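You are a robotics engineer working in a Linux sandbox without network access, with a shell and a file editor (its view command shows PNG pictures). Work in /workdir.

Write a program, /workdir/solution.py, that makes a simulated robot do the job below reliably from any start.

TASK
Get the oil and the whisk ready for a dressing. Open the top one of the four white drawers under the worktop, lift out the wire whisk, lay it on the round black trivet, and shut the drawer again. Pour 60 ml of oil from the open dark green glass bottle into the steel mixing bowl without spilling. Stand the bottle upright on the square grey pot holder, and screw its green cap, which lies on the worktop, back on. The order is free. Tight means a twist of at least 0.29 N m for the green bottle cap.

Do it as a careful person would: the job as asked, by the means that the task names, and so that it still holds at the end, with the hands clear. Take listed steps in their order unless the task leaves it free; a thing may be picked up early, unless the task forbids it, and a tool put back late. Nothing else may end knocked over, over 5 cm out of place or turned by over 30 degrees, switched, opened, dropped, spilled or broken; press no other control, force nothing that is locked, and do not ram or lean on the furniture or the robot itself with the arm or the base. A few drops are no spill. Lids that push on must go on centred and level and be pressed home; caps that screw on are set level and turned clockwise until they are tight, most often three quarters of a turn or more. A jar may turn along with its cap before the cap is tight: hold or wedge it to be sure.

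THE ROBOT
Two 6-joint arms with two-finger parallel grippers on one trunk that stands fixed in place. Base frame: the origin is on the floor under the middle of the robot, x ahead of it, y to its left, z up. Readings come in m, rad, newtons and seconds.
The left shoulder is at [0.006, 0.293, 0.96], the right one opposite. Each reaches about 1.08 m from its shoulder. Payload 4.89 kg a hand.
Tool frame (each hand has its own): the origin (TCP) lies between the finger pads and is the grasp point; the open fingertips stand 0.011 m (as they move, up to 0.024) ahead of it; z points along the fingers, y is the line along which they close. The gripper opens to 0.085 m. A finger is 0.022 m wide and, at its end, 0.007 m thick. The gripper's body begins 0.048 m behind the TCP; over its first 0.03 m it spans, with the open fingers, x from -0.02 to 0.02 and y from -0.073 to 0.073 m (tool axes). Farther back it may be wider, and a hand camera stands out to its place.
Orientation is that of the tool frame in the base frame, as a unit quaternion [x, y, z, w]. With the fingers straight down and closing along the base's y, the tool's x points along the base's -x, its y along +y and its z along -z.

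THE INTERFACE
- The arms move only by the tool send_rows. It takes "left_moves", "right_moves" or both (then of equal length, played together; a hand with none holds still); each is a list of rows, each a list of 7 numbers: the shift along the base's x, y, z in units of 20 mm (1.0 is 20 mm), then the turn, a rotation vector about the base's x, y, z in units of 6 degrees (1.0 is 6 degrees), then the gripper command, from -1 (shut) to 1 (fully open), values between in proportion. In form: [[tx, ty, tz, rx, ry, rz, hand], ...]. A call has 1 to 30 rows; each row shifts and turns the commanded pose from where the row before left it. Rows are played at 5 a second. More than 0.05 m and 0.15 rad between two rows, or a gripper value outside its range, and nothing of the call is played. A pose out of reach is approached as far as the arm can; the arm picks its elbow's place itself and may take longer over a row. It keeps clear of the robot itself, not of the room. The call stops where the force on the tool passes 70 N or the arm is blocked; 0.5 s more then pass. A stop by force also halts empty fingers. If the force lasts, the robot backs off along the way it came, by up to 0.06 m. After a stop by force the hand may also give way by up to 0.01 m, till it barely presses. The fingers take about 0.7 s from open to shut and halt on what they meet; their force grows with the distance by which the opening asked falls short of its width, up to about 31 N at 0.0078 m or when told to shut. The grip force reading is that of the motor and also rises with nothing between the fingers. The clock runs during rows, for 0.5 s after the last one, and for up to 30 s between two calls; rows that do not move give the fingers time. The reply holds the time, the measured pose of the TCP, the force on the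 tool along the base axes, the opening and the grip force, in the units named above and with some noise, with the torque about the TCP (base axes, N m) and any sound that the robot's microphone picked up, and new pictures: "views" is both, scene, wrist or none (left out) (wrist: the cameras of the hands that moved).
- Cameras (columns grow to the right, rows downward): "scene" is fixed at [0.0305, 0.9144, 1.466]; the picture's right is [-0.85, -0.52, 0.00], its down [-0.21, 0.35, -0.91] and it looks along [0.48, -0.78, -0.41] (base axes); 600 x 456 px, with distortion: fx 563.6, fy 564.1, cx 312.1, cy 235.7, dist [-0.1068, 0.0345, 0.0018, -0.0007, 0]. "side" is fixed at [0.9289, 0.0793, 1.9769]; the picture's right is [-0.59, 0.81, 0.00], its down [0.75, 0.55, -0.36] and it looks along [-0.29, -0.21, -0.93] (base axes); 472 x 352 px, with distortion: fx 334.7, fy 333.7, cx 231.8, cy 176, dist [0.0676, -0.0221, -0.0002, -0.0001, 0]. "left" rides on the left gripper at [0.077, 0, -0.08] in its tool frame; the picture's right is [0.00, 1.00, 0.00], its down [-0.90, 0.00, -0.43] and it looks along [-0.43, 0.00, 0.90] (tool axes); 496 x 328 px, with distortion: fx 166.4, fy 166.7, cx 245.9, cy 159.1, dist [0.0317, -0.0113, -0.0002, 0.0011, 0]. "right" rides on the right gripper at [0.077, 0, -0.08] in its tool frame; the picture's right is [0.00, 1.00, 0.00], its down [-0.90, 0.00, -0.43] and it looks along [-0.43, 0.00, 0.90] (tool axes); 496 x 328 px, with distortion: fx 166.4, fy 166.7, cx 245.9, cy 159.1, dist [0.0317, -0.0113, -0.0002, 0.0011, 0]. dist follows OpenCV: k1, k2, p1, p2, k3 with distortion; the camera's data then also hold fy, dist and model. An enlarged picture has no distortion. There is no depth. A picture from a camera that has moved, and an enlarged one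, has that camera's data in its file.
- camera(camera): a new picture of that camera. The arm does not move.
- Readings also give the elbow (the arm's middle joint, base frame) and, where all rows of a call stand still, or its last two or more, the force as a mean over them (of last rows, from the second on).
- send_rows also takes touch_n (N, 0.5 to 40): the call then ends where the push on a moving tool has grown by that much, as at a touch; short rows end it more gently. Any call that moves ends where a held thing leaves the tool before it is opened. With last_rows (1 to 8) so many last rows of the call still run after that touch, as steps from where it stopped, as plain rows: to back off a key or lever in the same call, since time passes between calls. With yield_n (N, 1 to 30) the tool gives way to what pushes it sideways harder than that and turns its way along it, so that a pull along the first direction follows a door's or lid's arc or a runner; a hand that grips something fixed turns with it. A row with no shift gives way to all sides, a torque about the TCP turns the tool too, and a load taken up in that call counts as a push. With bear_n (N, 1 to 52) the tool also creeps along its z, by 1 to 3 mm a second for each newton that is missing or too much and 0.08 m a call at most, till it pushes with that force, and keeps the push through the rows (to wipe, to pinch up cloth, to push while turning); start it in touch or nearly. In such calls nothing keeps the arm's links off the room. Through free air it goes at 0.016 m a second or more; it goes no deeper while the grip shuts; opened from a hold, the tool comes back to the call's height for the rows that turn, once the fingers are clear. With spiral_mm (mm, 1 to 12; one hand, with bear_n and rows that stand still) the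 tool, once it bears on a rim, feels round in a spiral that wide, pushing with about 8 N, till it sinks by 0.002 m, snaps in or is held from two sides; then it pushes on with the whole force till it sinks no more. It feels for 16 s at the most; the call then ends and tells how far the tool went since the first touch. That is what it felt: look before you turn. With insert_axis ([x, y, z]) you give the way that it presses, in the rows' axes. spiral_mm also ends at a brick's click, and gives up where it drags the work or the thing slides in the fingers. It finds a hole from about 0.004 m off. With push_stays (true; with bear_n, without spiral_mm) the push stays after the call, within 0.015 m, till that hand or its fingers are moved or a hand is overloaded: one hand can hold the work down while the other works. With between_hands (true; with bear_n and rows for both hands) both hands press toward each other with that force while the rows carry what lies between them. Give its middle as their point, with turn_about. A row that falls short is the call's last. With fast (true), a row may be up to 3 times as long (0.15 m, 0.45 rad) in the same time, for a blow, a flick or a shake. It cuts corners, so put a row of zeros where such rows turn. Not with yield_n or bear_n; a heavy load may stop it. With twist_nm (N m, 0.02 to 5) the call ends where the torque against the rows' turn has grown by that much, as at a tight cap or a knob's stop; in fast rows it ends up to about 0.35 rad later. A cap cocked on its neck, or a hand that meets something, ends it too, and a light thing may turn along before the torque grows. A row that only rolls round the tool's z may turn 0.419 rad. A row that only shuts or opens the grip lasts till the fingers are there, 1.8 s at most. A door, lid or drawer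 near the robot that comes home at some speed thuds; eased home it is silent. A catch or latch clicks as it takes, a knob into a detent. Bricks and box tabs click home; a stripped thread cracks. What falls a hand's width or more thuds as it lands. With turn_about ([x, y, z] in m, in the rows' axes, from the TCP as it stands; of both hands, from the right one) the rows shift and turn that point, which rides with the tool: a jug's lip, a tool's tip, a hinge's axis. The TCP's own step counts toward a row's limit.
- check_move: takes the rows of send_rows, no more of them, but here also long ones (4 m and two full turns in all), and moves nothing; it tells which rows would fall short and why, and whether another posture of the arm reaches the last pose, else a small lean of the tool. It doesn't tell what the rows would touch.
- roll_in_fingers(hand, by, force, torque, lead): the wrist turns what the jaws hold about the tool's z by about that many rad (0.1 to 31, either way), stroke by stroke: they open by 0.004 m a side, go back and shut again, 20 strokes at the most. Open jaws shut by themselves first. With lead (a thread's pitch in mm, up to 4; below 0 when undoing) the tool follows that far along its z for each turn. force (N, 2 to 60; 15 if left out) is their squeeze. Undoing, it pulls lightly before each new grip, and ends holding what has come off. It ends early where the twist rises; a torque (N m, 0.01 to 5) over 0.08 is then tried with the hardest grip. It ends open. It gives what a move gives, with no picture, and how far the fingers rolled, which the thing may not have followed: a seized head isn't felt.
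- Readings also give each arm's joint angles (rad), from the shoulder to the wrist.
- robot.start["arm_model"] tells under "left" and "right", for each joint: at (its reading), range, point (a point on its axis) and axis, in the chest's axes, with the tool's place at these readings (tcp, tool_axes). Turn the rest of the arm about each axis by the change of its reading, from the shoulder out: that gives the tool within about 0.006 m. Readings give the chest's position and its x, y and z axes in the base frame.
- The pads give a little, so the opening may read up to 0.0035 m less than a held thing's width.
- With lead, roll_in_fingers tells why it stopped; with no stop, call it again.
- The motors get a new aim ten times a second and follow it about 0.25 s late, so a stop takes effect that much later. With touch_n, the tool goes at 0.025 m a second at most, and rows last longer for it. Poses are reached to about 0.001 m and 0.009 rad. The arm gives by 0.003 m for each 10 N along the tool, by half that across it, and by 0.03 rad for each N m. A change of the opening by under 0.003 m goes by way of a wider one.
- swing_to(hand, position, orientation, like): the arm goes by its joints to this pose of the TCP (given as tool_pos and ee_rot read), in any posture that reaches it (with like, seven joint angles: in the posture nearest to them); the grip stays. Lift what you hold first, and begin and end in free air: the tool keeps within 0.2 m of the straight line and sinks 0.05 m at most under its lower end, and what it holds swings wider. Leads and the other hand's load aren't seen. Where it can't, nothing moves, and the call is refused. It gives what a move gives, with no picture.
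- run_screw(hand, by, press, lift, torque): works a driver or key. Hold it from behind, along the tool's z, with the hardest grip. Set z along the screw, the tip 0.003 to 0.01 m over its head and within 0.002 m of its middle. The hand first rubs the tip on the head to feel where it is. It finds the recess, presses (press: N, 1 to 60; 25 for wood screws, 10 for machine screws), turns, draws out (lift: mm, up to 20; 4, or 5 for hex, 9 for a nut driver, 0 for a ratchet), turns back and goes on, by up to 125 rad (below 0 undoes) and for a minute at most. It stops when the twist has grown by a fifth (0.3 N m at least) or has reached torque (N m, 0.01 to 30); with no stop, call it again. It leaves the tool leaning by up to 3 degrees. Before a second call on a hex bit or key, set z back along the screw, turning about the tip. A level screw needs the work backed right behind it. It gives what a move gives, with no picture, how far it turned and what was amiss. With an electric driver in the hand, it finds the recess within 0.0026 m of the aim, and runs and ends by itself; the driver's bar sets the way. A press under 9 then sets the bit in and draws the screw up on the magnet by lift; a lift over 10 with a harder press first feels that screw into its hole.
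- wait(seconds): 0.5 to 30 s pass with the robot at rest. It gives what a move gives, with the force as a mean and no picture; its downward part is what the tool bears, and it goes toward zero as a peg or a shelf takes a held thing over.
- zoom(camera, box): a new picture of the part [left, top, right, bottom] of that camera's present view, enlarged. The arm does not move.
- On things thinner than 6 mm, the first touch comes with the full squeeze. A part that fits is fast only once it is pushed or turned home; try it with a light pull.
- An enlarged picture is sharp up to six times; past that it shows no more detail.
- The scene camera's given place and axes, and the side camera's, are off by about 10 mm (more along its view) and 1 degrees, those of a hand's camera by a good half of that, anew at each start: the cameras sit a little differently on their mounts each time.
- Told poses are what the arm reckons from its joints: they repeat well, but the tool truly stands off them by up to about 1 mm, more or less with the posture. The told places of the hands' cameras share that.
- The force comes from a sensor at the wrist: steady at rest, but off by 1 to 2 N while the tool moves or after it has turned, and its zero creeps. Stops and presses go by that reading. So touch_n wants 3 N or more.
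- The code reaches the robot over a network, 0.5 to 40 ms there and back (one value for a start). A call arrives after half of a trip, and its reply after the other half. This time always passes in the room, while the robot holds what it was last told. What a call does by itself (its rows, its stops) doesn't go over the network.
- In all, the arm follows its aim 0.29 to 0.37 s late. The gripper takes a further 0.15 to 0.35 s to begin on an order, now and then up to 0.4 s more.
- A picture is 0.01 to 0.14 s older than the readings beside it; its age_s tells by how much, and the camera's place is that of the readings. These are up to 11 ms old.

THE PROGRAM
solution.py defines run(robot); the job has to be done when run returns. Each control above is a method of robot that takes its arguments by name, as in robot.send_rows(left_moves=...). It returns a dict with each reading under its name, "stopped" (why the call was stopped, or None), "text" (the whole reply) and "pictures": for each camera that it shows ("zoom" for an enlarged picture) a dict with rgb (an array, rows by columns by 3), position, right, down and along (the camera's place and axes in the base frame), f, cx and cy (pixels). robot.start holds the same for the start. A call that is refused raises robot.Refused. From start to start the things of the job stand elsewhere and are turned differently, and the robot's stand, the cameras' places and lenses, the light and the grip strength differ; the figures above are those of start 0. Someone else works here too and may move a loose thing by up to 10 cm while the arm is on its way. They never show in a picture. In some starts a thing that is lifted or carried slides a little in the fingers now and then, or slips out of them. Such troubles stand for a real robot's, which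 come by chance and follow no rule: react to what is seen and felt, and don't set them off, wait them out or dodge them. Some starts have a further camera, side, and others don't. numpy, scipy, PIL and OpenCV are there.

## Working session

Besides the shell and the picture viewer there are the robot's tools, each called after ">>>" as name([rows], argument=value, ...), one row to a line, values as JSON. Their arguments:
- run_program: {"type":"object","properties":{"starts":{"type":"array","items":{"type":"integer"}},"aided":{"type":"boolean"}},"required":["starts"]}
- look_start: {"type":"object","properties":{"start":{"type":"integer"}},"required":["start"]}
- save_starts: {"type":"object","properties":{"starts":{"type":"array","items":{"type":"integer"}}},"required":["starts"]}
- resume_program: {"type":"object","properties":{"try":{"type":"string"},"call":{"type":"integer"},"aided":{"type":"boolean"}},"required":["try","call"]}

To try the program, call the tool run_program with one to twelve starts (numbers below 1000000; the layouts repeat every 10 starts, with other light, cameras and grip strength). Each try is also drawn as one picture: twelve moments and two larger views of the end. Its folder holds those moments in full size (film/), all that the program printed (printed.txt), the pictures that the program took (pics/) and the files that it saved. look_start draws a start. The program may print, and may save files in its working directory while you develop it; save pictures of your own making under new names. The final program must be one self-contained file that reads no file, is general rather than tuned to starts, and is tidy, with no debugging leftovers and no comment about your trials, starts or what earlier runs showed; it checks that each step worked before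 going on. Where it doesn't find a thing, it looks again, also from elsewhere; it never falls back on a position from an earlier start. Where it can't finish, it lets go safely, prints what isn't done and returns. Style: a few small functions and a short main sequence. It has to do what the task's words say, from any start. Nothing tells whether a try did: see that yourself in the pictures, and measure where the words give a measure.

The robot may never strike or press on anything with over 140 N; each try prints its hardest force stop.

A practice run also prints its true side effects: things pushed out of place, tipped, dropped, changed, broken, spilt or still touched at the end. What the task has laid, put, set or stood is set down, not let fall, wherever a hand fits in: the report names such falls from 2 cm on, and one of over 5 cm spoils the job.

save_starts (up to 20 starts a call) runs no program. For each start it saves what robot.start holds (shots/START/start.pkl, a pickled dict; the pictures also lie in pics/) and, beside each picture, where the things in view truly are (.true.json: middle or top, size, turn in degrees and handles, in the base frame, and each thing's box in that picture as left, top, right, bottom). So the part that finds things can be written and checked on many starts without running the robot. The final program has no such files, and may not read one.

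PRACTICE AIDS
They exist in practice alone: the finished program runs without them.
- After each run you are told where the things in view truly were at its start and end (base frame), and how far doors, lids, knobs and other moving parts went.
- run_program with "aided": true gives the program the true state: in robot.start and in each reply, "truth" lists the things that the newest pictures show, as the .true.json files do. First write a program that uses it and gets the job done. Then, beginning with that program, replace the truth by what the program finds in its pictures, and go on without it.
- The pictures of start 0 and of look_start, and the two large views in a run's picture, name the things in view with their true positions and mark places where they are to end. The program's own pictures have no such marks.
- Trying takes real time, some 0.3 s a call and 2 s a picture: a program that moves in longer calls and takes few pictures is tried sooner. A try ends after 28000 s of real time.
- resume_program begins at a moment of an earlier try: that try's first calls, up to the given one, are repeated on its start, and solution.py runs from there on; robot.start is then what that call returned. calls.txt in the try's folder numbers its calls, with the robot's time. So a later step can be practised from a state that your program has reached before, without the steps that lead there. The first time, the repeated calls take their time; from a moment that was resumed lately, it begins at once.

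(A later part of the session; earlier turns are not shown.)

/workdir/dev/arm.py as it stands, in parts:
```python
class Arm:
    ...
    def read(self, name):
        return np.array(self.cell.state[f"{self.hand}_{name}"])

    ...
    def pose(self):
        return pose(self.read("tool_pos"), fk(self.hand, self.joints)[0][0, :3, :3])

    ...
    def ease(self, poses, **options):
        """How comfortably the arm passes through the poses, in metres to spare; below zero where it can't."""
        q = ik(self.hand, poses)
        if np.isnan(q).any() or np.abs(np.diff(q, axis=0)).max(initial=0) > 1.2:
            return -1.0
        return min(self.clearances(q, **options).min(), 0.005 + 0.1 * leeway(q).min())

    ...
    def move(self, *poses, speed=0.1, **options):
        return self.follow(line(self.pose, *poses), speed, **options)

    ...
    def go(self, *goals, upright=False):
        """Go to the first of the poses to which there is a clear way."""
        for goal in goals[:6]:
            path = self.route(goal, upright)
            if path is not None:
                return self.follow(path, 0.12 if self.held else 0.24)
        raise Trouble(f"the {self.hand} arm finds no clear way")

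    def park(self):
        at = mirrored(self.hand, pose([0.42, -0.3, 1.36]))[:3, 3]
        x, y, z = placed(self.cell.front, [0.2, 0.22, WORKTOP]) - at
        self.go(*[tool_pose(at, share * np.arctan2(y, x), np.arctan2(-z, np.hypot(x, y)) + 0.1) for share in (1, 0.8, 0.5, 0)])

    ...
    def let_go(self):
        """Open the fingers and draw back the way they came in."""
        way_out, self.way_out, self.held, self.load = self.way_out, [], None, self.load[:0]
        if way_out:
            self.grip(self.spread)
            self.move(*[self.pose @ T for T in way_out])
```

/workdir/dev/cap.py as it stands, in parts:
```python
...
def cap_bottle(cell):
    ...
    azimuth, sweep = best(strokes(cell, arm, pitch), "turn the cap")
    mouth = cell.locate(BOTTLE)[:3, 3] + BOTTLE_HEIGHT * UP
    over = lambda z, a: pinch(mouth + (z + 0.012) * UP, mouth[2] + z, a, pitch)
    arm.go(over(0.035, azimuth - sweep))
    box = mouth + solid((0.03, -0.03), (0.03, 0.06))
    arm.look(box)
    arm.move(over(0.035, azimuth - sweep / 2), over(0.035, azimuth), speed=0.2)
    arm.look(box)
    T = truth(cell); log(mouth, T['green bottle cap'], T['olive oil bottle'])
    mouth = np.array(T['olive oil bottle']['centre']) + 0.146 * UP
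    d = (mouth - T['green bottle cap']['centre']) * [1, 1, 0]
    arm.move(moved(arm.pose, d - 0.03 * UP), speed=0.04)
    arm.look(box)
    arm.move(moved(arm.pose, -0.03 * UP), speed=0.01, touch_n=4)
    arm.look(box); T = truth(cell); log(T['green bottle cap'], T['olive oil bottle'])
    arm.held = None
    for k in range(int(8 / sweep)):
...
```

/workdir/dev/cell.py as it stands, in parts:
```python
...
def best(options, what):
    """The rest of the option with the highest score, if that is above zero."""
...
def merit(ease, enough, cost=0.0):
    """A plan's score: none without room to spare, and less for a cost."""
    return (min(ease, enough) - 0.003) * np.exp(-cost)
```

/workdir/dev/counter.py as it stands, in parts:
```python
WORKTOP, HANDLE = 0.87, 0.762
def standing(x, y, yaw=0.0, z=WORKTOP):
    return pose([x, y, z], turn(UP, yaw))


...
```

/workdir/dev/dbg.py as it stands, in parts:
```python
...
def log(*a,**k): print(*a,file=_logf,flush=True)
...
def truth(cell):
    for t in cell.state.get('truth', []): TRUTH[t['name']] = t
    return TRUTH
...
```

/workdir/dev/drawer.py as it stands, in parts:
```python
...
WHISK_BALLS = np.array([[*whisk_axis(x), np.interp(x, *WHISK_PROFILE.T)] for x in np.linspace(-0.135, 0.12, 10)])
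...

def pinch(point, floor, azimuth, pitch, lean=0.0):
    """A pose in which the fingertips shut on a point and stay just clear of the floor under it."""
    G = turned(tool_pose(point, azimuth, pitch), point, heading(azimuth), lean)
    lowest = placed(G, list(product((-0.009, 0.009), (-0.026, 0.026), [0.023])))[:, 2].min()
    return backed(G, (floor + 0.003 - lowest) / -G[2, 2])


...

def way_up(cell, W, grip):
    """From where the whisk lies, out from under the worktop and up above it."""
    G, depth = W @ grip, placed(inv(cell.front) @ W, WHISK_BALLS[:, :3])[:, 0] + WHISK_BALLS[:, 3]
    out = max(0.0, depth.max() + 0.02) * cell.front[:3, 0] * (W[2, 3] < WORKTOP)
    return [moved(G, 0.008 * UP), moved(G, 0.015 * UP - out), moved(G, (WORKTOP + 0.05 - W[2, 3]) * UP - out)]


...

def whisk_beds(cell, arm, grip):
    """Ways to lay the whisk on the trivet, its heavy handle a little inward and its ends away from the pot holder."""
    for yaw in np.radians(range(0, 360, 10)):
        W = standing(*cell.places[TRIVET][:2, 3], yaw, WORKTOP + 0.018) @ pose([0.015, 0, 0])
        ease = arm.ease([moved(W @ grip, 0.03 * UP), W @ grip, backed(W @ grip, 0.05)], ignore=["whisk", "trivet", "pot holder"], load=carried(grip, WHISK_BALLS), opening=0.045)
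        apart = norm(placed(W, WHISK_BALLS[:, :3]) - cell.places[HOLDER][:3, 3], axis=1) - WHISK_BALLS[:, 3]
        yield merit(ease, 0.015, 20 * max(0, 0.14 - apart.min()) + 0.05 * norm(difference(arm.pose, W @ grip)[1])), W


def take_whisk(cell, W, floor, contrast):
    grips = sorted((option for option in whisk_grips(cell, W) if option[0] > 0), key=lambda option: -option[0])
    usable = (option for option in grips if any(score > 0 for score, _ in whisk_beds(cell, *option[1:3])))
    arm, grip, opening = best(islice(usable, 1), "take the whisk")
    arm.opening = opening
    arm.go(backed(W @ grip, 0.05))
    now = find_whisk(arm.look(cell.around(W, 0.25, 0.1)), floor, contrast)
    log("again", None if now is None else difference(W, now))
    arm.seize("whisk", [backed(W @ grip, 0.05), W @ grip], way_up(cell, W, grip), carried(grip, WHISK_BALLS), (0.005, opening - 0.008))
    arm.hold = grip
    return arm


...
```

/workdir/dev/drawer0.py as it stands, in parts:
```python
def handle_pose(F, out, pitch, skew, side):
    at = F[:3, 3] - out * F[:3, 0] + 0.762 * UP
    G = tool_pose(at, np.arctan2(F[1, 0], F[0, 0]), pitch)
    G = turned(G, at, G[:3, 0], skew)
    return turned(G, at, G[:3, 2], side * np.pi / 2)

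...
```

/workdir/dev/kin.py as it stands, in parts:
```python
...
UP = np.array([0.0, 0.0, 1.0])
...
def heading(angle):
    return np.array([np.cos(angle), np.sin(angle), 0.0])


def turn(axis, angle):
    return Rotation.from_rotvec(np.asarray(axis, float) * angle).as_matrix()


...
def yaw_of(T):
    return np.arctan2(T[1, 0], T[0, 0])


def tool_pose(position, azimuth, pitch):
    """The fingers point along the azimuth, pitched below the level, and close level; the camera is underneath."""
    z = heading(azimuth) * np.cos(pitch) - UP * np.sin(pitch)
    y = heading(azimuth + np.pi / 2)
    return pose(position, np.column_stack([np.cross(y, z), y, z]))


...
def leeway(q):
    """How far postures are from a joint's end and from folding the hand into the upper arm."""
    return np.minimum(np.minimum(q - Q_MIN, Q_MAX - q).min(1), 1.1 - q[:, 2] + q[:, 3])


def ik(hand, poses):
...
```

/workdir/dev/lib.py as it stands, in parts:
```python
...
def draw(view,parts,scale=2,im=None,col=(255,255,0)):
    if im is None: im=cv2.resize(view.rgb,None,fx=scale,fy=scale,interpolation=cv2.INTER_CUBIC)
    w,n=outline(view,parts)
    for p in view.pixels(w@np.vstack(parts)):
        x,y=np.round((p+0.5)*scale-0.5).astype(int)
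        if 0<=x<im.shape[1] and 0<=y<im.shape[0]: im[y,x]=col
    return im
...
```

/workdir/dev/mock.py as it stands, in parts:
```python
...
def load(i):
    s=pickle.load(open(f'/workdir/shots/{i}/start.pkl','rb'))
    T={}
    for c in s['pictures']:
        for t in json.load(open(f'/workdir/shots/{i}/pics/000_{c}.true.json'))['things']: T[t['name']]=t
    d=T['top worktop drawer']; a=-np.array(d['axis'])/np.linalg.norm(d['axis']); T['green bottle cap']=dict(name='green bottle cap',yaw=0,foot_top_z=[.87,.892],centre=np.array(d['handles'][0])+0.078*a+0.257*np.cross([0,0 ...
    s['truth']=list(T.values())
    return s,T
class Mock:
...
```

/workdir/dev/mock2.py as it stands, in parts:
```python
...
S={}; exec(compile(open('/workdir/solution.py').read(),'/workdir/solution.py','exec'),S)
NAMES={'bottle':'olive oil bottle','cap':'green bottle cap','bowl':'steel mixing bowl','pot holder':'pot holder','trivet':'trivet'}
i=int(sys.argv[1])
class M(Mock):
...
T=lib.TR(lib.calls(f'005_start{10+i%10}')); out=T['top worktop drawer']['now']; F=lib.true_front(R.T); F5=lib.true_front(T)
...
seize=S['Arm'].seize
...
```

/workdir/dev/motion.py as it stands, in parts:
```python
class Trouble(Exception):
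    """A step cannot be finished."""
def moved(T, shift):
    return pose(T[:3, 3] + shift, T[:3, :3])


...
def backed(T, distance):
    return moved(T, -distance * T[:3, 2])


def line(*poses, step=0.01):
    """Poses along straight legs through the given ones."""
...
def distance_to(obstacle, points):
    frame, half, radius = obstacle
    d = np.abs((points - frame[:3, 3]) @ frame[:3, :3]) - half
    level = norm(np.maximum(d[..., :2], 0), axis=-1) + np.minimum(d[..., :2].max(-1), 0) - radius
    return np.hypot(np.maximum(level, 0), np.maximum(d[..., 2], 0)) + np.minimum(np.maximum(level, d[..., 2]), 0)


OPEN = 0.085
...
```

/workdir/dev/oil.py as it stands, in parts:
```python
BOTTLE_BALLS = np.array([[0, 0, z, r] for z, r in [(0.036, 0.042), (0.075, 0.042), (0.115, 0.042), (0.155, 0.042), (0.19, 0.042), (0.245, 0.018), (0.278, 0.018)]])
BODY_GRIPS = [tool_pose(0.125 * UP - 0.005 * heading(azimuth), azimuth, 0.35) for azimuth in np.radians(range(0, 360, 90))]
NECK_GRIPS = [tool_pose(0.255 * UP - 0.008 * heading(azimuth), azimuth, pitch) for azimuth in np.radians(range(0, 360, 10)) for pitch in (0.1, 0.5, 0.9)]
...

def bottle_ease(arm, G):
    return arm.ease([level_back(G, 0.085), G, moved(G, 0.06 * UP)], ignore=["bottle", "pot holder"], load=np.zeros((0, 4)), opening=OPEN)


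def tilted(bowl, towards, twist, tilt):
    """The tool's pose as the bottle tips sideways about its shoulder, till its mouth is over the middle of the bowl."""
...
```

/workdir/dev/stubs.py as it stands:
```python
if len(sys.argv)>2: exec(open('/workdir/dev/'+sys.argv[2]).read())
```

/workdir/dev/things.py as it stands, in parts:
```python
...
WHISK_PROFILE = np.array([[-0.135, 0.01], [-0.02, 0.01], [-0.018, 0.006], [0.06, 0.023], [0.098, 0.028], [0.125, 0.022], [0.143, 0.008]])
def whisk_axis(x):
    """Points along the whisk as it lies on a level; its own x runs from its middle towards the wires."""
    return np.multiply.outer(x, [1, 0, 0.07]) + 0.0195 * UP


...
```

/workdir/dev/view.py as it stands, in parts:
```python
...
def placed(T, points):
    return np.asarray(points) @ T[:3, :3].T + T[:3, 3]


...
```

```bash
cd /workdir/dev; cat > d2.py <<'EOF'
def fb(cell):
    B=cell.places[S['BOTTLE']]; print(i,'bottle',B[:2,3],(np.linalg.inv(F)@B)[:2,3],'bowl',cell.places[S['BOWL']][:2,3],'pourers',[round(max(s for s,_ in S['pour_plans'](cell,a)),3) for a in cell.arms])
    for arm in cell.arms:
      for az in range(4):
        out=[]
        for p in (0.1,.35,.6,.8):
            g=S['tool_pose'](0.125*S['UP']-0.005*S['heading'](az*np.pi/2),az*np.pi/2,p)
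            out.append(round(S['bottle_ease'](arm,B@g),3))
            if p==.35: q=S['ik'](arm.hand,B@g)[0]
        if max(out)>-.05: print('  ',arm.hand,az,np.array(out),q.round(2))
    sys.exit()
S['fetch_bottle']=fb; S['open_drawer']=S['move_whisk']=S['shut_drawer']=lambda c:None
EOF
for i in $(seq 0 9); do python3 mock2.py $i d2.py; done
```

```text
0 bottle [0.932 0.04 ] [0.0587 0.3345] bowl [ 1.065 -0.307] pourers [np.float64(-0.608), np.float64(0.008)]
   left 2 [0.017 0.053 0.088 0.082] [ 0.18  0.96  1.2   3.36  1.21 -0.14]
   right 3 [-0.015  0.034  0.065  0.048] [ 0.17  1.1   0.91  3.07  0.79 -0.37]
1 bottle [0.68  0.435] [0.2164 0.3734] bowl [0.901 0.386] pourers [np.float64(0.009), np.float64(-0.608)]
   left 0 [-1.    -1.    -1.     0.019] [nan nan nan nan nan nan]
   left 2 [-1.     0.021  0.051  0.068] [-0.6   0.53  1.48  1.1   0.6  -2.58]
   left 3 [-1.    -1.     0.016  0.025] [-0.33  0.43  2.31  3.96  1.36 -0.08]
2 bottle [0.881 0.206] [0.209 0.453] bowl [ 1.02 -0.05] pourers [np.float64(0.009), np.float64(0.009)]
   left 0 [-1.    -1.    -1.     0.018] [nan nan nan nan nan nan]
   left 3 [-1.     0.034  0.075  0.088] [ 0.    0.76  1.61  3.57  1.24 -0.12]
   right 0 [-0.015  0.035  0.024 -1.   ] [ 0.34  1.27  0.55  2.87  0.76 -0.39]
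3 bottle [0.478 0.332] [0.0509 0.4441] bowl [0.969 0.4  ] pourers [np.float64(0.009), np.float64(-0.608)]
   left 0 [-1.    -1.     0.013  0.02 ] [-0.81 -0.32  2.57  1.82  0.38 -2.02]
   left 1 [-1.    -1.     0.009  0.016] [nan nan nan nan nan nan]
   left 2 [-1.     0.014  0.03   0.042] [0.24 0.51 1.49 0.87 2.21 2.87]
   left 3 [-1.    -1.     0.009  0.014] [nan nan nan nan nan nan]
   right 1 [0.006 0.043 0.063 0.069] [1.   0.83 1.47 3.5  1.9  0.13]
   right 2 [-1.     0.015  0.04   0.06 ] [ 0.62  0.86  1.11  1.91  0.35 -1.64]
4 bottle [0.503 0.556] [0.1768 0.4851] bowl [0.87 0.52] pourers [np.float64(0.009), np.float64(-0.608)]
   left 1 [-1.    -1.    -1.     0.021] [nan nan nan nan nan nan]
   left 3 [-1.     0.027  0.051  0.062] [-1.08  0.18  1.97  1.16  0.68 -2.67]
5 bottle [0.488 0.374] [0.087  0.4165] bowl [0.876 0.413] pourers [np.float64(0.009), np.float64(-0.608)]
   left 1 [-1.    -1.     0.014  0.027] [nan nan nan nan nan nan]
   left 3 [-1.     0.014  0.038  0.045] [-0.79  0.01  2.18  1.26  0.61 -2.59]
   right 0 [-1.    -0.008  0.025  0.039] [1.12 1.01 1.09 3.17 2.35 0.37]
   right 1 [0.009 0.025 0.047 0.066] [ 0.68  0.93  1.2   2.95  0.53 -0.68]
6 bottle [0.491 0.42 ] [0.1223 0.4971] bowl [0.974 0.441] pourers [np.float64(0.009), np.float64(-0.608)]
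   left 1 [-1.    -1.    -1.     0.018] [nan nan nan nan nan nan]
   left 3 [-1.     0.019  0.037  0.052] [-0.78  0.21  1.92  1.05  0.82 -2.8 ]
   right 0 [-1.    -1.     0.006  0.017] [nan nan nan nan nan nan]
   right 1 [0.027 0.051 0.068 0.076] [ 0.77  0.98  1.14  3.2   0.81 -0.35]
7 bottle [0.725 0.399] [0.1732 0.2666] bowl [0.898 0.474] pourers [np.float64(0.009), np.float64(-0.608)]
   left 1 [-1.     0.011  0.01   0.01 ] [-0.47  0.75  1.1   0.83  0.71 -2.7 ]
   left 2 [-1.     0.01   0.027  0.037] [-0.35  0.49  2.19  3.85  1.1  -0.19]
   left 3 [-1.    -1.    -1.     0.018] [nan nan nan nan nan nan]
   right 3 [-1.     0.013 -1.    -1.   ] [ 0.6   1.37  0.35  2.79  0.82 -0.35]
8 bottle [0.957 0.04 ] [0.1768 0.3521] bowl [ 0.969 -0.24 ] pourers [np.float64(-0.608), np.float64(0.008)]
   left 3 [0.018 0.036 0.064 0.07 ] [ 0.24  1.01  1.1   3.33  1.46 -0.04]
   right 0 [-1.    -0.016 -0.02  -1.   ] [ 0.13  1.23  0.6   2.73  0.58 -0.58]
   right 3 [-1.     0.006 -1.    -1.   ] [0.52 1.39 0.3  2.74 2.37 0.38]
9 bottle [0.478 0.695] [0.2072 0.4504] bowl [0.868 0.702] pourers [np.float64(0.009), np.float64(-0.608)]
   left 0 [-1.    -1.    -1.     0.008] [nan nan nan nan nan nan]
   left 1 [-1.     0.019  0.038  0.043] [-1.39  0.01  2.3   1.87  0.39 -2.04]
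   left 2 [-1.     0.008  0.01   0.017] [-0.57  0.36  2.46  3.95  2.18  0.26]
   left 3 [-1.     0.017  0.026  0.036] [-0.5   0.6   1.35  0.89  2.35  2.77]
```

```bash
cd /workdir/dev; cat drawer0.py; ./lg 005_start12 0 20 150; cat > d3.py <<'EOF'
def od(cell):
  globals().update({k:v for k,v in S.items() if k not in('T','R','F','M')})
  for out in (.34,.36,.38,.40,.42):
    for arm in cell.arms:
      for p in (40,50,60):
        res=[]
        for skew,side in product(np.radians(range(-45, 46, 15)),(-1,1)):
            B=handle_pose(cell.front,out,np.radians(p),skew,side); q=ik(arm.hand,[B,backed(B,.035)])
            if np.isfinite(q).all(): res.append((round(arm.ease([B,backed(B,.035)],ignore=['drawer','handle'],opening=.036),3),round(np.degrees(skew)),side,round(leeway(q).min(),2)))
        print(out,arm.hand,p,np.array(sorted(res)[-2:]).tolist())
  sys.exit()
S['open_drawer']=od
EOF
python3 mock2.py 2 d3.py
```

```text
def handle_pose(F, out, pitch, skew, side):
    at = F[:3, 3] - out * F[:3, 0] + 0.762 * UP
    G = tool_pose(at, np.arctan2(F[1, 0], F[0, 0]), pitch)
    G = turned(G, at, G[:3, 0], skew)
    return turned(G, at, G[:3, 2], side * np.pi / 2)

def drawer_plan(cell):
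    F=cell.front
    for out in np.arange(0.45,0.2,-0.02):
        if distance_to(cell.obstacles['trunk'],np.array([(F@[-out+.03,u,0.78,1])[:3] for u in (-.25,.25)])).min()<0.015: continue
        res=[]
        for arm,p0,p1,skew,side in product(cell.arms,np.radians([20,30,40]),np.radians([20,30,40,50]),np.radians([-45,-30,-15,0,15,30,45]),[-1,1]):
            if p1<p0: continue
            A,B=handle_pose(F,0,p0,skew,side),handle_pose(F,out,p1,skew,side)
            e=arm.ease(line(backed(A,0.05),A,B,backed(B,0.04),step=0.05),ignore=['cupboards'],other=arm.other.joints,opening=0.045)
            if e>0.005: res.append((min(e,0.01)-0.003*abs(skew)-0.003*(p1-p0),arm,out,p0,p1,skew,side))
        if res: return max(res,key=lambda r:r[0])
#1 2.0 send l 7 [0.4199 0.3 1.3804] [3.5 1.8 -0.6] [-0.22 0.31 -0.26] 0.0851 
#4 4.0 send r 7 [0.4195 -0.3 1.3799] [-3.6 -0.4 -2.1] [0.09 -0.54 -0.04] 0.0851 
#7 7.5 send l 14 [0.7644 -0.0166 1.1165] [0.8 0.9 3.2] [0.04 0.22 -0.09] 0.0851 
#9 8.5 wait r 0 [0.4196 -0.3001 1.3797] [-3.6 -0.5 -2.0] [0.11 -0.52 -0.02] 0.0851 
#11 12.5 send l 17 [0.5528 -0.1948 1.0632] [2.1 0.9 -4.7] [0.0 -0.35 -0.04] 0.0851 
#13 13.6 wait r 0 [0.4197 -0.3 1.3796] [-3.2 -1.1 -1.7] [0.14 -0.46 0.03] 0.0851 
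#15 18.2 send l 20 [0.3606 0.4198 1.36] [0.7 -0.4 0.0] [0.08 0.09 -0.01] 0.0851 
#16 21.6 send r 14 [0.6821 -0.1446 1.1169] [-7.5 -1.7 -8.5] [0.5 -1.33 0.06] 0.0851 
#18 22.6 wait r 0 [0.6821 -0.1448 1.1169] [-6.9 -1.9 -8.0] [0.53 -1.23 0.08] 0.0851 
#20 27.0 send r 19 [0.7317 -0.3767 1.0633] [0.3 -0.1 2.0] [-0.24 0.1 0.0] 0.0851 
0.34 left 40 [[-0.02, 15.0, -1.0, 0.24], [-0.02, 15.0, 1.0, 0.24]]
0.34 left 50 [[0.008, 15.0, -1.0, 0.4], [0.008, 15.0, 1.0, 0.4]]
0.34 left 60 [[0.026, 15.0, -1.0, 0.46], [0.026, 15.0, 1.0, 0.57]]
0.34 right 40 []
0.34 right 50 []
0.34 right 60 [[0.008, 45.0, -1.0, 0.03], [0.008, 45.0, 1.0, 0.03]]
0.36 left 40 [[-0.018, 15.0, -1.0, 0.22], [-0.018, 15.0, 1.0, 0.22]]
0.36 left 50 [[0.0, 15.0, -1.0, 0.38], [0.0, 15.0, 1.0, 0.38]]
0.36 left 60 [[0.014, 15.0, -1.0, 0.43], [0.014, 15.0, 1.0, 0.55]]
0.36 right 40 []
0.36 right 50 []
0.36 right 60 [[0.01, 45.0, -1.0, 0.05], [0.01, 45.0, 1.0, 0.05]]
0.38 left 40 [[-0.016, 15.0, -1.0, 0.2], [-0.016, 15.0, 1.0, 0.2]]
0.38 left 50 [[-0.004, 15.0, -1.0, 0.37], [-0.004, 15.0, 1.0, 0.37]]
0.38 left 60 [[0.01, 30.0, -1.0, 0.52], [0.01, 30.0, 1.0, 0.54]]
0.38 right 40 []
0.38 right 50 []
0.38 right 60 [[0.011, 45.0, -1.0, 0.06], [0.011, 45.0, 1.0, 0.06]]
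0.4 left 40 [[-0.03, 15.0, -1.0, 0.18], [-0.03, 15.0, 1.0, 0.18]]
0.4 left 50 [[-0.019, 30.0, -1.0, 0.4], [-0.019, 30.0, 1.0, 0.4]]
0.4 left 60 [[-0.003, 15.0, -1.0, 0.37], [-0.003, 15.0, 1.0, 0.53]]
0.4 right 40 []
0.4 right 50 []
0.4 right 60 [[0.002, 45.0, -1.0, 0.08], [0.002, 45.0, 1.0, 0.06]]
0.42 left 40 [[-0.038, 0.0, -1.0, 0.04], [-0.038, 0.0, 1.0, 0.04]]
0.42 left 50 [[-0.023, 15.0, -1.0, 0.33], [-0.023, 15.0, 1.0, 0.33]]
0.42 left 60 [[-0.015, 15.0, -1.0, 0.34], [-0.015, 15.0, 1.0, 0.51]]
0.42 right 40 []
0.42 right 50 [[-0.025, 45.0, -1.0, 0.01]]
0.42 right 60 [[-0.018, 45.0, -1.0, 0.08], [-0.018, 45.0, 1.0, 0.01]]
```

```bash
cd /workdir/dev; python3 - <<'EOF'
s=open('drawer.py').read()
a=s.index('def handle_pose'); b=s.index('def pinch')
s=s[:a]+'''def handle_pose(F, out, pitch, skew, side):
    G = tool_pose(placed(F, [-out, 0, HANDLE]), yaw_of(F), pitch)
    return backed(G @ pose([0, 0, 0], turn([1, 0, 0], skew) @ turn(UP, side * np.pi / 2)), 0.006)


def drawer_grips(F, start, end):
    """Costs, poses at both ends and openings: on the handle or, well out, on the top edge of the drawer's front."""
    pitches, skews = np.radians([20, 30, 40, 50]), np.radians(range(-45, 46, 15))
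    for first, last, skew, side in product(pitches, pitches, skews, (-1, 1)):
        if (last - first) * (end - start) >= 0 and min(first, last) < 0.8:
            yield 0.3 * (abs(skew) + abs(last - first)), handle_pose(F, start, first, skew, side), handle_pose(F, end, last, skew, side), 0.036
    for u, side in product((0, -0.1, 0.1, -0.16, 0.16), (-1, 1)) if min(start, end) > 0.15 else ():
        yield 2 + abs(u), *(F @ tool_pose([0.043 - out, u, 0.823], side * np.pi / 2, np.pi / 2) for out in (start, end)), 0.06


def drawer_plans(cell, start, end):
    for arm, (cost, A, B, opening) in product(cell.arms, drawer_grips(cell.front, start, end)):
        ease = arm.ease(line(backed(A, 0.04), A, B, backed(B, 0.04), step=0.08), ignore=["drawer", "handle"], opening=opening)
        yield merit(ease, 0.015, cost), arm, A, B, opening


def slide_drawer(cell, end):
    """Take the top drawer to so far out; the last of the way home goes by feel."""
    start, inwards = cell.drawn, cell.front[:3, 0]
    arm, A, B, arm.opening = best(drawer_plans(cell, start, end), "move the drawer")
    arm.go(backed(A, 0.04))
    try:
        arm.seize("drawer", [backed(A, 0.04), A], [B if end else moved(B, -0.012 * inwards)], np.zeros((0, 4)), (0.006, arm.opening - 0.018))
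        home = not end and arm.move(moved(B, 0.012 * inwards), speed=0.01, touch_n=18)
    finally:
        pulled = (backed(A, -0.006) - backed(arm.pose, -0.006))[:3, 3] @ inwards
        cell.draw(start if "drawer" in cell.obstacles else max(0.0, start + pulled))
        arm.let_go()
    arm.park()
    if abs(cell.drawn - end) > 0.008 or not (end or home):
        raise Trouble("the drawer didn't follow")


def drawer_stops(cell):
    """How far out a hand can take the handle, and how far the trunk lets the drawer come."""
    front = lambda out: placed(cell.front, [[0.03 - out, u, 0.78] for u in (-0.25, 0.25)] + [[-0.01 - out, u, 0.78] for u in (-0.1, 0.1)])
    outs = [out for out in np.arange(0.46, 0.15, -0.01) if distance_to(cell.obstacles["robot"][0], front(out)).min() > 0.012]
    for out in outs[::2]:
        if any(plan[0] > 0.004 for plan in drawer_plans(cell, 0, out)):
            return out, outs[0]
    raise Trouble("the drawer has no room to open")


def open_drawer(cell):
    for out in drawer_stops(cell):
        if out > cell.drawn + 0.03:
            slide_drawer(cell, out)


def shut_drawer(cell):
    if not any(plan[0] > 0 for plan in drawer_plans(cell, cell.drawn, 0)):
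        slide_drawer(cell, drawer_stops(cell)[0] - 0.02)
    slide_drawer(cell, 0.0)


'''+s[b:]
a=s.index('def way_up'); b=s.index('def whisk_beds')
s=s[:a]+'''def way_up(cell, W):
    """The whisk's poses from where it lies to above the worktop, turned and drawn out from under it as far as needed."""
    if W[2, 3] > WORKTOP - 0.01:
        return [moved(W, 0.06 * UP)]
    for swing in np.radians([0, 20, -20, 40, -40, 60, -60]):
        V = W @ standing(0, 0, swing, 0.015)
        centres, radii = placed(inv(cell.front) @ V, WHISK_BALLS[:, :3])[:, :2], WHISK_BALLS[:, 3:]
        least, most = ([0.08 - cell.drawn, -0.195] - centres + radii).max(0), ([-0.015, 0.195] - centres - radii).min(0)
        if least[0] < most[0]:
            break
    V = moved(V, cell.front[:3, :2] @ np.clip(0, least, most))
    return [moved(W, 0.008 * UP), V, moved(V, (WORKTOP + 0.05 - V[2, 3]) * UP)]


def whisk_grips(cell, W):
    """By the handle where it can be reached, else by the wires."""
    stations, lift = ((-0.045, 0), (-0.07, 0.2), (-0.032, 0.3), (-0.1, 0.6), (0.02, 1.5), (0.05, 1.7), (0.095, 2)), way_up(cell, W)
    for (x, cost), azimuth, pitch, lean in product(stations, (0, np.pi), np.radians(range(60, 136, 15)), (0, -0.2, 0.2, -0.4, 0.4)):
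        grip = pinch(whisk_axis(x), 0, azimuth, pitch, lean)
        opening = min(OPEN, 2 * np.interp(x, *WHISK_PROFILE.T) + 0.024)
        for arm in cell.arms:
            ease = arm.ease([backed(W @ grip, 0.05), W @ grip, *lift @ grip], ignore=["whisk", "trivet"], opening=opening)
            yield merit(ease, 0.02, cost + 2 * abs(lean) + 0.5 * abs(pitch - 1.5)), arm, grip, opening


'''+s[b:]
s=s.replace("way_up(cell, W, grip), carried","way_up(cell, W) @ grip, carried")
open('drawer.py','w').write(s)
s=open('oil.py').read()
s=s.replace("0.125 * UP - 0.005 * heading(azimuth), azimuth, 0.35)","0.125 * UP - 0.009 * heading(azimuth), azimuth, 0.5)")
s=s.replace('''def bottle_ease(arm, G):
''','''def bottle_ease(arm, G):
    """A hand that is rolled too far can't come round with the bottle upright."""
    if not ik(arm.hand, G)[0, 5] < 1.5:
        return -1.0
''')
open('oil.py','w').write(s)
s=open('cap.py').read()
s=s.replace("    T = truth(cell); log(mouth, T['green","    if MOCK: arm.let_go(); return arm.park()\n    T = truth(cell); log(mouth, T['green")
open('cap.py','w').write(s)
EOF
echo "MOCK=False" >> dbg.py; sed -i "s/^i=int(sys.argv\[1\])/i=int(sys.argv[1]); S['MOCK']=True/" mock2.py
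cat > mocks <<'EOF'
#!/bin/bash
cd /workdir/dev; export OMP_NUM_THREADS=1; seq $1 $2 | xargs -P2 -I{} sh -c 'python3 mock2.py {} 2>&1 | grep -v "^ *[~^]*$" | uniq | tail -8 | cut -c1-200 | tr "\n" "|" | sed "s/$/\n/"'
EOF
chmod +x mocks; ./mk; ./mocks 0 9; for i in $(seq 0 9); do grep "^plan" ../tmp/m$i/log.txt | sed 's/plan //; s/np.float64//g; s/\(\.[0-9][0-9][0-9]\)[0-9]*/\1/g; s/the //g; s/[][(),\x27]//g' | tr '\n' '|'; echo; done
```

```text
1 sim 159 cpu 5|
    self.go(*[tool_pose(at, share * np.arctan2(y, x), np.arctan2(-z, np.hypot(x, y)) + 0.1) for share in (1, 0.8, 0.5, 0)])|  File "/workdir/solution.py", line 577, in go|    path = self.route(goal, upright)|  File "/workdir/solution.py", line 566, in route|    path = upright_path(self.hand, self.pose, goal, rng, spread) if upright else joint_path(self.hand, start, end, rng, spread)|  File "/workdir/solution.py", line 172, in joint_path|    return fk(hand, np.vstack([np.linspace(a, b, int(np.abs(b - a).max() / 0.04) + 2) for a, b in zip(corners, corners[1:])]))[0]|ValueError: cannot convert float NaN to integer|
3 sim 168 cpu 5|
2 sim 182 cpu 11|
4 sim 165 cpu 7|
5 sim 159 cpu 5|
    self.go(*[tool_pose(at, share * np.arctan2(y, x), np.arctan2(-z, np.hypot(x, y)) + 0.1) for share in (1, 0.8, 0.5, 0)])|  File "/workdir/solution.py", line 577, in go|    path = self.route(goal, upright)|  File "/workdir/solution.py", line 566, in route|    path = upright_path(self.hand, self.pose, goal, rng, spread) if upright else joint_path(self.hand, start, end, rng, spread)|  File "/workdir/solution.py", line 172, in joint_path|    return fk(hand, np.vstack([np.linspace(a, b, int(np.abs(b - a).max() / 0.04) + 2) for a, b in zip(corners, corners[1:])]))[0]|ValueError: cannot convert float NaN to integer|
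7 sim 165 cpu 6|
8 sim 148 cpu 6|
9 sim 170 cpu 8|
move drawer 0.004 left 0.036|take whisk 0.016 right 0.044|lay whisk on trivet 0.012 |move drawer 0.004 left 0.036|take bottle 0.037 right|stand bottle on pot holder 0.037 |take cap to bottle 0.002 right|turn cap 0.264 1.396 2.094|
move drawer 0.010 right 0.036|take whisk 0.015 left 0.044|lay whisk on trivet 0.007 |move drawer 0.010 right 0.036|take bottle 0.035 left|stand bottle on pot holder 0.037 |take cap to bottle 0.006 left|turn cap 0.264 0.698 2.094|
move drawer 0.004 left 0.036|move drawer 0.001 left 0.06|take whisk 0.015 right 0.044|lay whisk on trivet 0.012 |move drawer 0.001 left 0.06|move drawer 0.008 left 0.036|take bottle 0.037 left|stand bottle on pot holder 0.037 |take cap to bottle 0.006 right|turn cap 0.264 1.396 2.094|
move drawer 0.010 right 0.036|take whisk 0.015 right 0.044|lay whisk on trivet 0.011 |move drawer 0.010 right 0.036|take bottle 0.002 left|stand bottle on pot holder 0.037 |take cap to bottle 0.006 left|turn cap 0.264 0.349 2.094|
move drawer 0.006 right 0.036|take whisk 0.016 left 0.044|lay whisk on trivet 0.012 |move drawer 0.006 right 0.036|take bottle 0.037 left|stand bottle on pot holder 0.037 |take cap to bottle 0.006 left|turn cap 0.264 0.174 2.094|
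move drawer 0.006 right 0.036|take whisk 0.015 right 0.044|lay whisk on trivet 0.011 |move drawer 0.006 right 0.036|take bottle 0.026 left|stand bottle on pot holder 0.037 |take cap to bottle 0.006 left|turn cap 0.264 0.349 2.094|
move drawer 0.010 right 0.036|take whisk 0.015 right 0.044|lay whisk on trivet 0.010 |move drawer 0.010 right 0.036|take bottle 0.026 left|stand bottle on pot holder 0.037 |take cap to bottle 0.006 left|turn cap 0.264 0.698 2.094|
move drawer 0.009 right 0.036|take whisk 0.010 left 0.044|lay whisk on trivet 0.011 |move drawer 0.009 right 0.036|take bottle 0.020 left|stand bottle on pot holder 0.037 |take cap to bottle 0.004 left|turn cap 0.198 0.349 1.570|
move drawer 0.004 right 0.036|take whisk 0.006 left 0.044|lay whisk on trivet 0.011 |move drawer 0.004 right 0.036|take bottle 0.009 right|stand bottle on pot holder 0.035 |take cap to bottle 0.002 left|turn cap 0.101 6.108 1.047|
move drawer 0.008 left 0.036|take whisk 0.016 left 0.044|lay whisk on trivet 0.011 |move drawer 0.008 left 0.036|take bottle 0.028 left|stand bottle on pot holder 0.037 |take cap to bottle 0.006 left|turn cap 0.264 0.0 2.094|
```

```bash
cd /workdir/dev; tail -6 ../tmp/m0/log.txt | cut -c1-120; tail -6 ../tmp/m6/log.txt | cut -c1-120; cat > d1.py <<'EOF'
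sr=Mock.send_rows
def f(self,**a):
    r=sr(self,**a); print(self.s['time_s'],np.round(self.s['left_joint angles'],2),np.round(self.s['right_joint angles'],2)); return r
Mock.send_rows=f
EOF
python3 mock2.py 0 d1.py 2>&1 | grep -B5 -m1 nan; python3 mock2.py 6 d1.py 2>&1 | grep -B5 -m1 nan; python3 -c "
import pickle; m=pickle.load(open('/workdir/shots/0/start.pkl','rb'))['arm_model']['right']; print(m)"
```

```text
#66 139.8 send r 5 [ 0.8828 -0.0298  0.9476] [0.0, 0.0, 0.0] [0.0, 0.0, 0.0] 0.0325  
plan turn the cap 0.264 [np.float64(1.3962634015954636), np.float64(2.0943951023931953)]
#67 144.3 send r 20 [ 0.8076 -0.1447  1.2355] [0.0, 0.0, 0.0] [0.0, 0.0, 0.0] 0.0325  
#68 148.6 send r 19 [ 0.8126 -0.1581  1.2355] [0.0, 0.0, 0.0] [0.0, 0.0, 0.0] 0.0325  
#69 149.3 send r 1 [ 0.8126 -0.1581  1.2355] [0.0, 0.0, 0.0] [0.0, 0.0, 0.0] 0.055  
#70 150.4 send r 3 [ 0.8126 -0.1581  1.2705] [0.0, 0.0, 0.0] [0.0, 0.0, 0.0] 0.055  
#68 154.0 send l 5 [0.6335 0.226  0.9475] [0.0, 0.0, 0.0] [0.0, 0.0, 0.0] 0.0325  
plan turn the cap 0.264 [np.float64(0.6981317007977318), np.float64(2.0943951023931953)]
#69 159.5 send l 25 [0.7876 0.1012 1.2355] [0.0, 0.0, 0.0] [0.0, 0.0, 0.0] 0.0325  
#70 163.8 send l 19 [0.7827 0.0877 1.2356] [0.0, 0.0, 0.0] [0.0, 0.0, 0.0] 0.0325  
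#71 164.5 send l 1 [0.7827 0.0877 1.2356] [0.0, 0.0, 0.0] [0.0, 0.0, 0.0] 0.055  
#72 165.6 send l 3 [0.7827 0.0877 1.2706] [0.0, 0.0, 0.0] [0.0, 0.0, 0.0] 0.055  
138.3 [-0.64 -0.66  0.    1.7   1.31  0.75 -1.22] [0.31 0.93 0.   1.04 2.45 1.64 0.12]
139.8 [-0.64 -0.66  0.    1.7   1.31  0.75 -1.22] [0.31 0.88 0.   0.99 2.36 1.64 0.12]
144.3 [-0.64 -0.66  0.    1.7   1.31  0.75 -1.22] [0.3  0.69 0.   0.54 1.5  1.98 0.95]
148.6 [-0.64 -0.66  0.    1.7   1.31  0.75 -1.22] [ 0.02  0.71  0.    0.45  1.26  1.09 -1.35]
149.3 [-0.64 -0.66  0.    1.7   1.31  0.75 -1.22] [ 0.02  0.71  0.    0.45  1.26  1.09 -1.35]
150.4 [-0.64 -0.66  0.    1.7   1.31  0.75 -1.22] [nan nan  0. nan nan nan nan]
152.5 [-0.06  0.46  0.    1.64  1.82  1.17 -2.21] [-0.64 -0.48  0.    1.51  0.89  0.75 -1.77]
154.0 [-0.06  0.41  0.    1.58  1.71  1.17 -2.21] [-0.64 -0.48  0.    1.51  0.89  0.75 -1.77]
159.5 [ 0.1   0.66  0.    0.55  1.35  1.1  -1.26] [-0.64 -0.48  0.    1.51  0.89  0.75 -1.77]
163.8 [0.39 0.72 0.   0.46 1.43 2.   1.03] [-0.64 -0.48  0.    1.51  0.89  0.75 -1.77]
164.5 [0.39 0.72 0.   0.46 1.43 2.   1.03] [-0.64 -0.48  0.    1.51  0.89  0.75 -1.77]
165.6 [nan nan  0. nan nan nan nan] [-0.64 -0.48  0.    1.51  0.89  0.75 -1.77]
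{'at': [0.32899, -0.24138, 0.0, 1.3261, 1.08542, 1.57097, 0.32952], 'range': [[-2.96706, 2.96706], [-1.65806, 1.95477], [0.0, 0.0], [0.03491, 2.86234], [-1.15192, 4.76475], [-2.96706, 2.96706], [-3.05433, 3.05433]], 'point': [[0.06, -0.42, 0.0], [0.0154, -0.2894, 0.0], [0.0154, -0.2894, 0.0], [-0.0384, -0.4462, 0.4127], [0.2896, -0.3342, 0.5958], [0.2486, -0.214, 0.5958], [0.3433, -0.1817, 0.4958]], 'axis': [[0.0, 0.0, 1.0], [-0.3231, 0.9464, 0.0], [0.0, 0.0, 0.0], [-0.3231, 0.9464, 0.0], [0.3231, -0.9464, 0.0], [-0.9464, -0.3231, -0.0006], [0.0006, 0.0001, -1.0]], 'slides': [False, False, False, False, False, False, False], 'tcp': [0.3434, -0.1817, 0.3538], 'tool_axes': [[-1.0, 0.0005, -0.0006], [0.0005, 1.0, 0.0001], [0.0006, 0.0001, -1.0]]}
```

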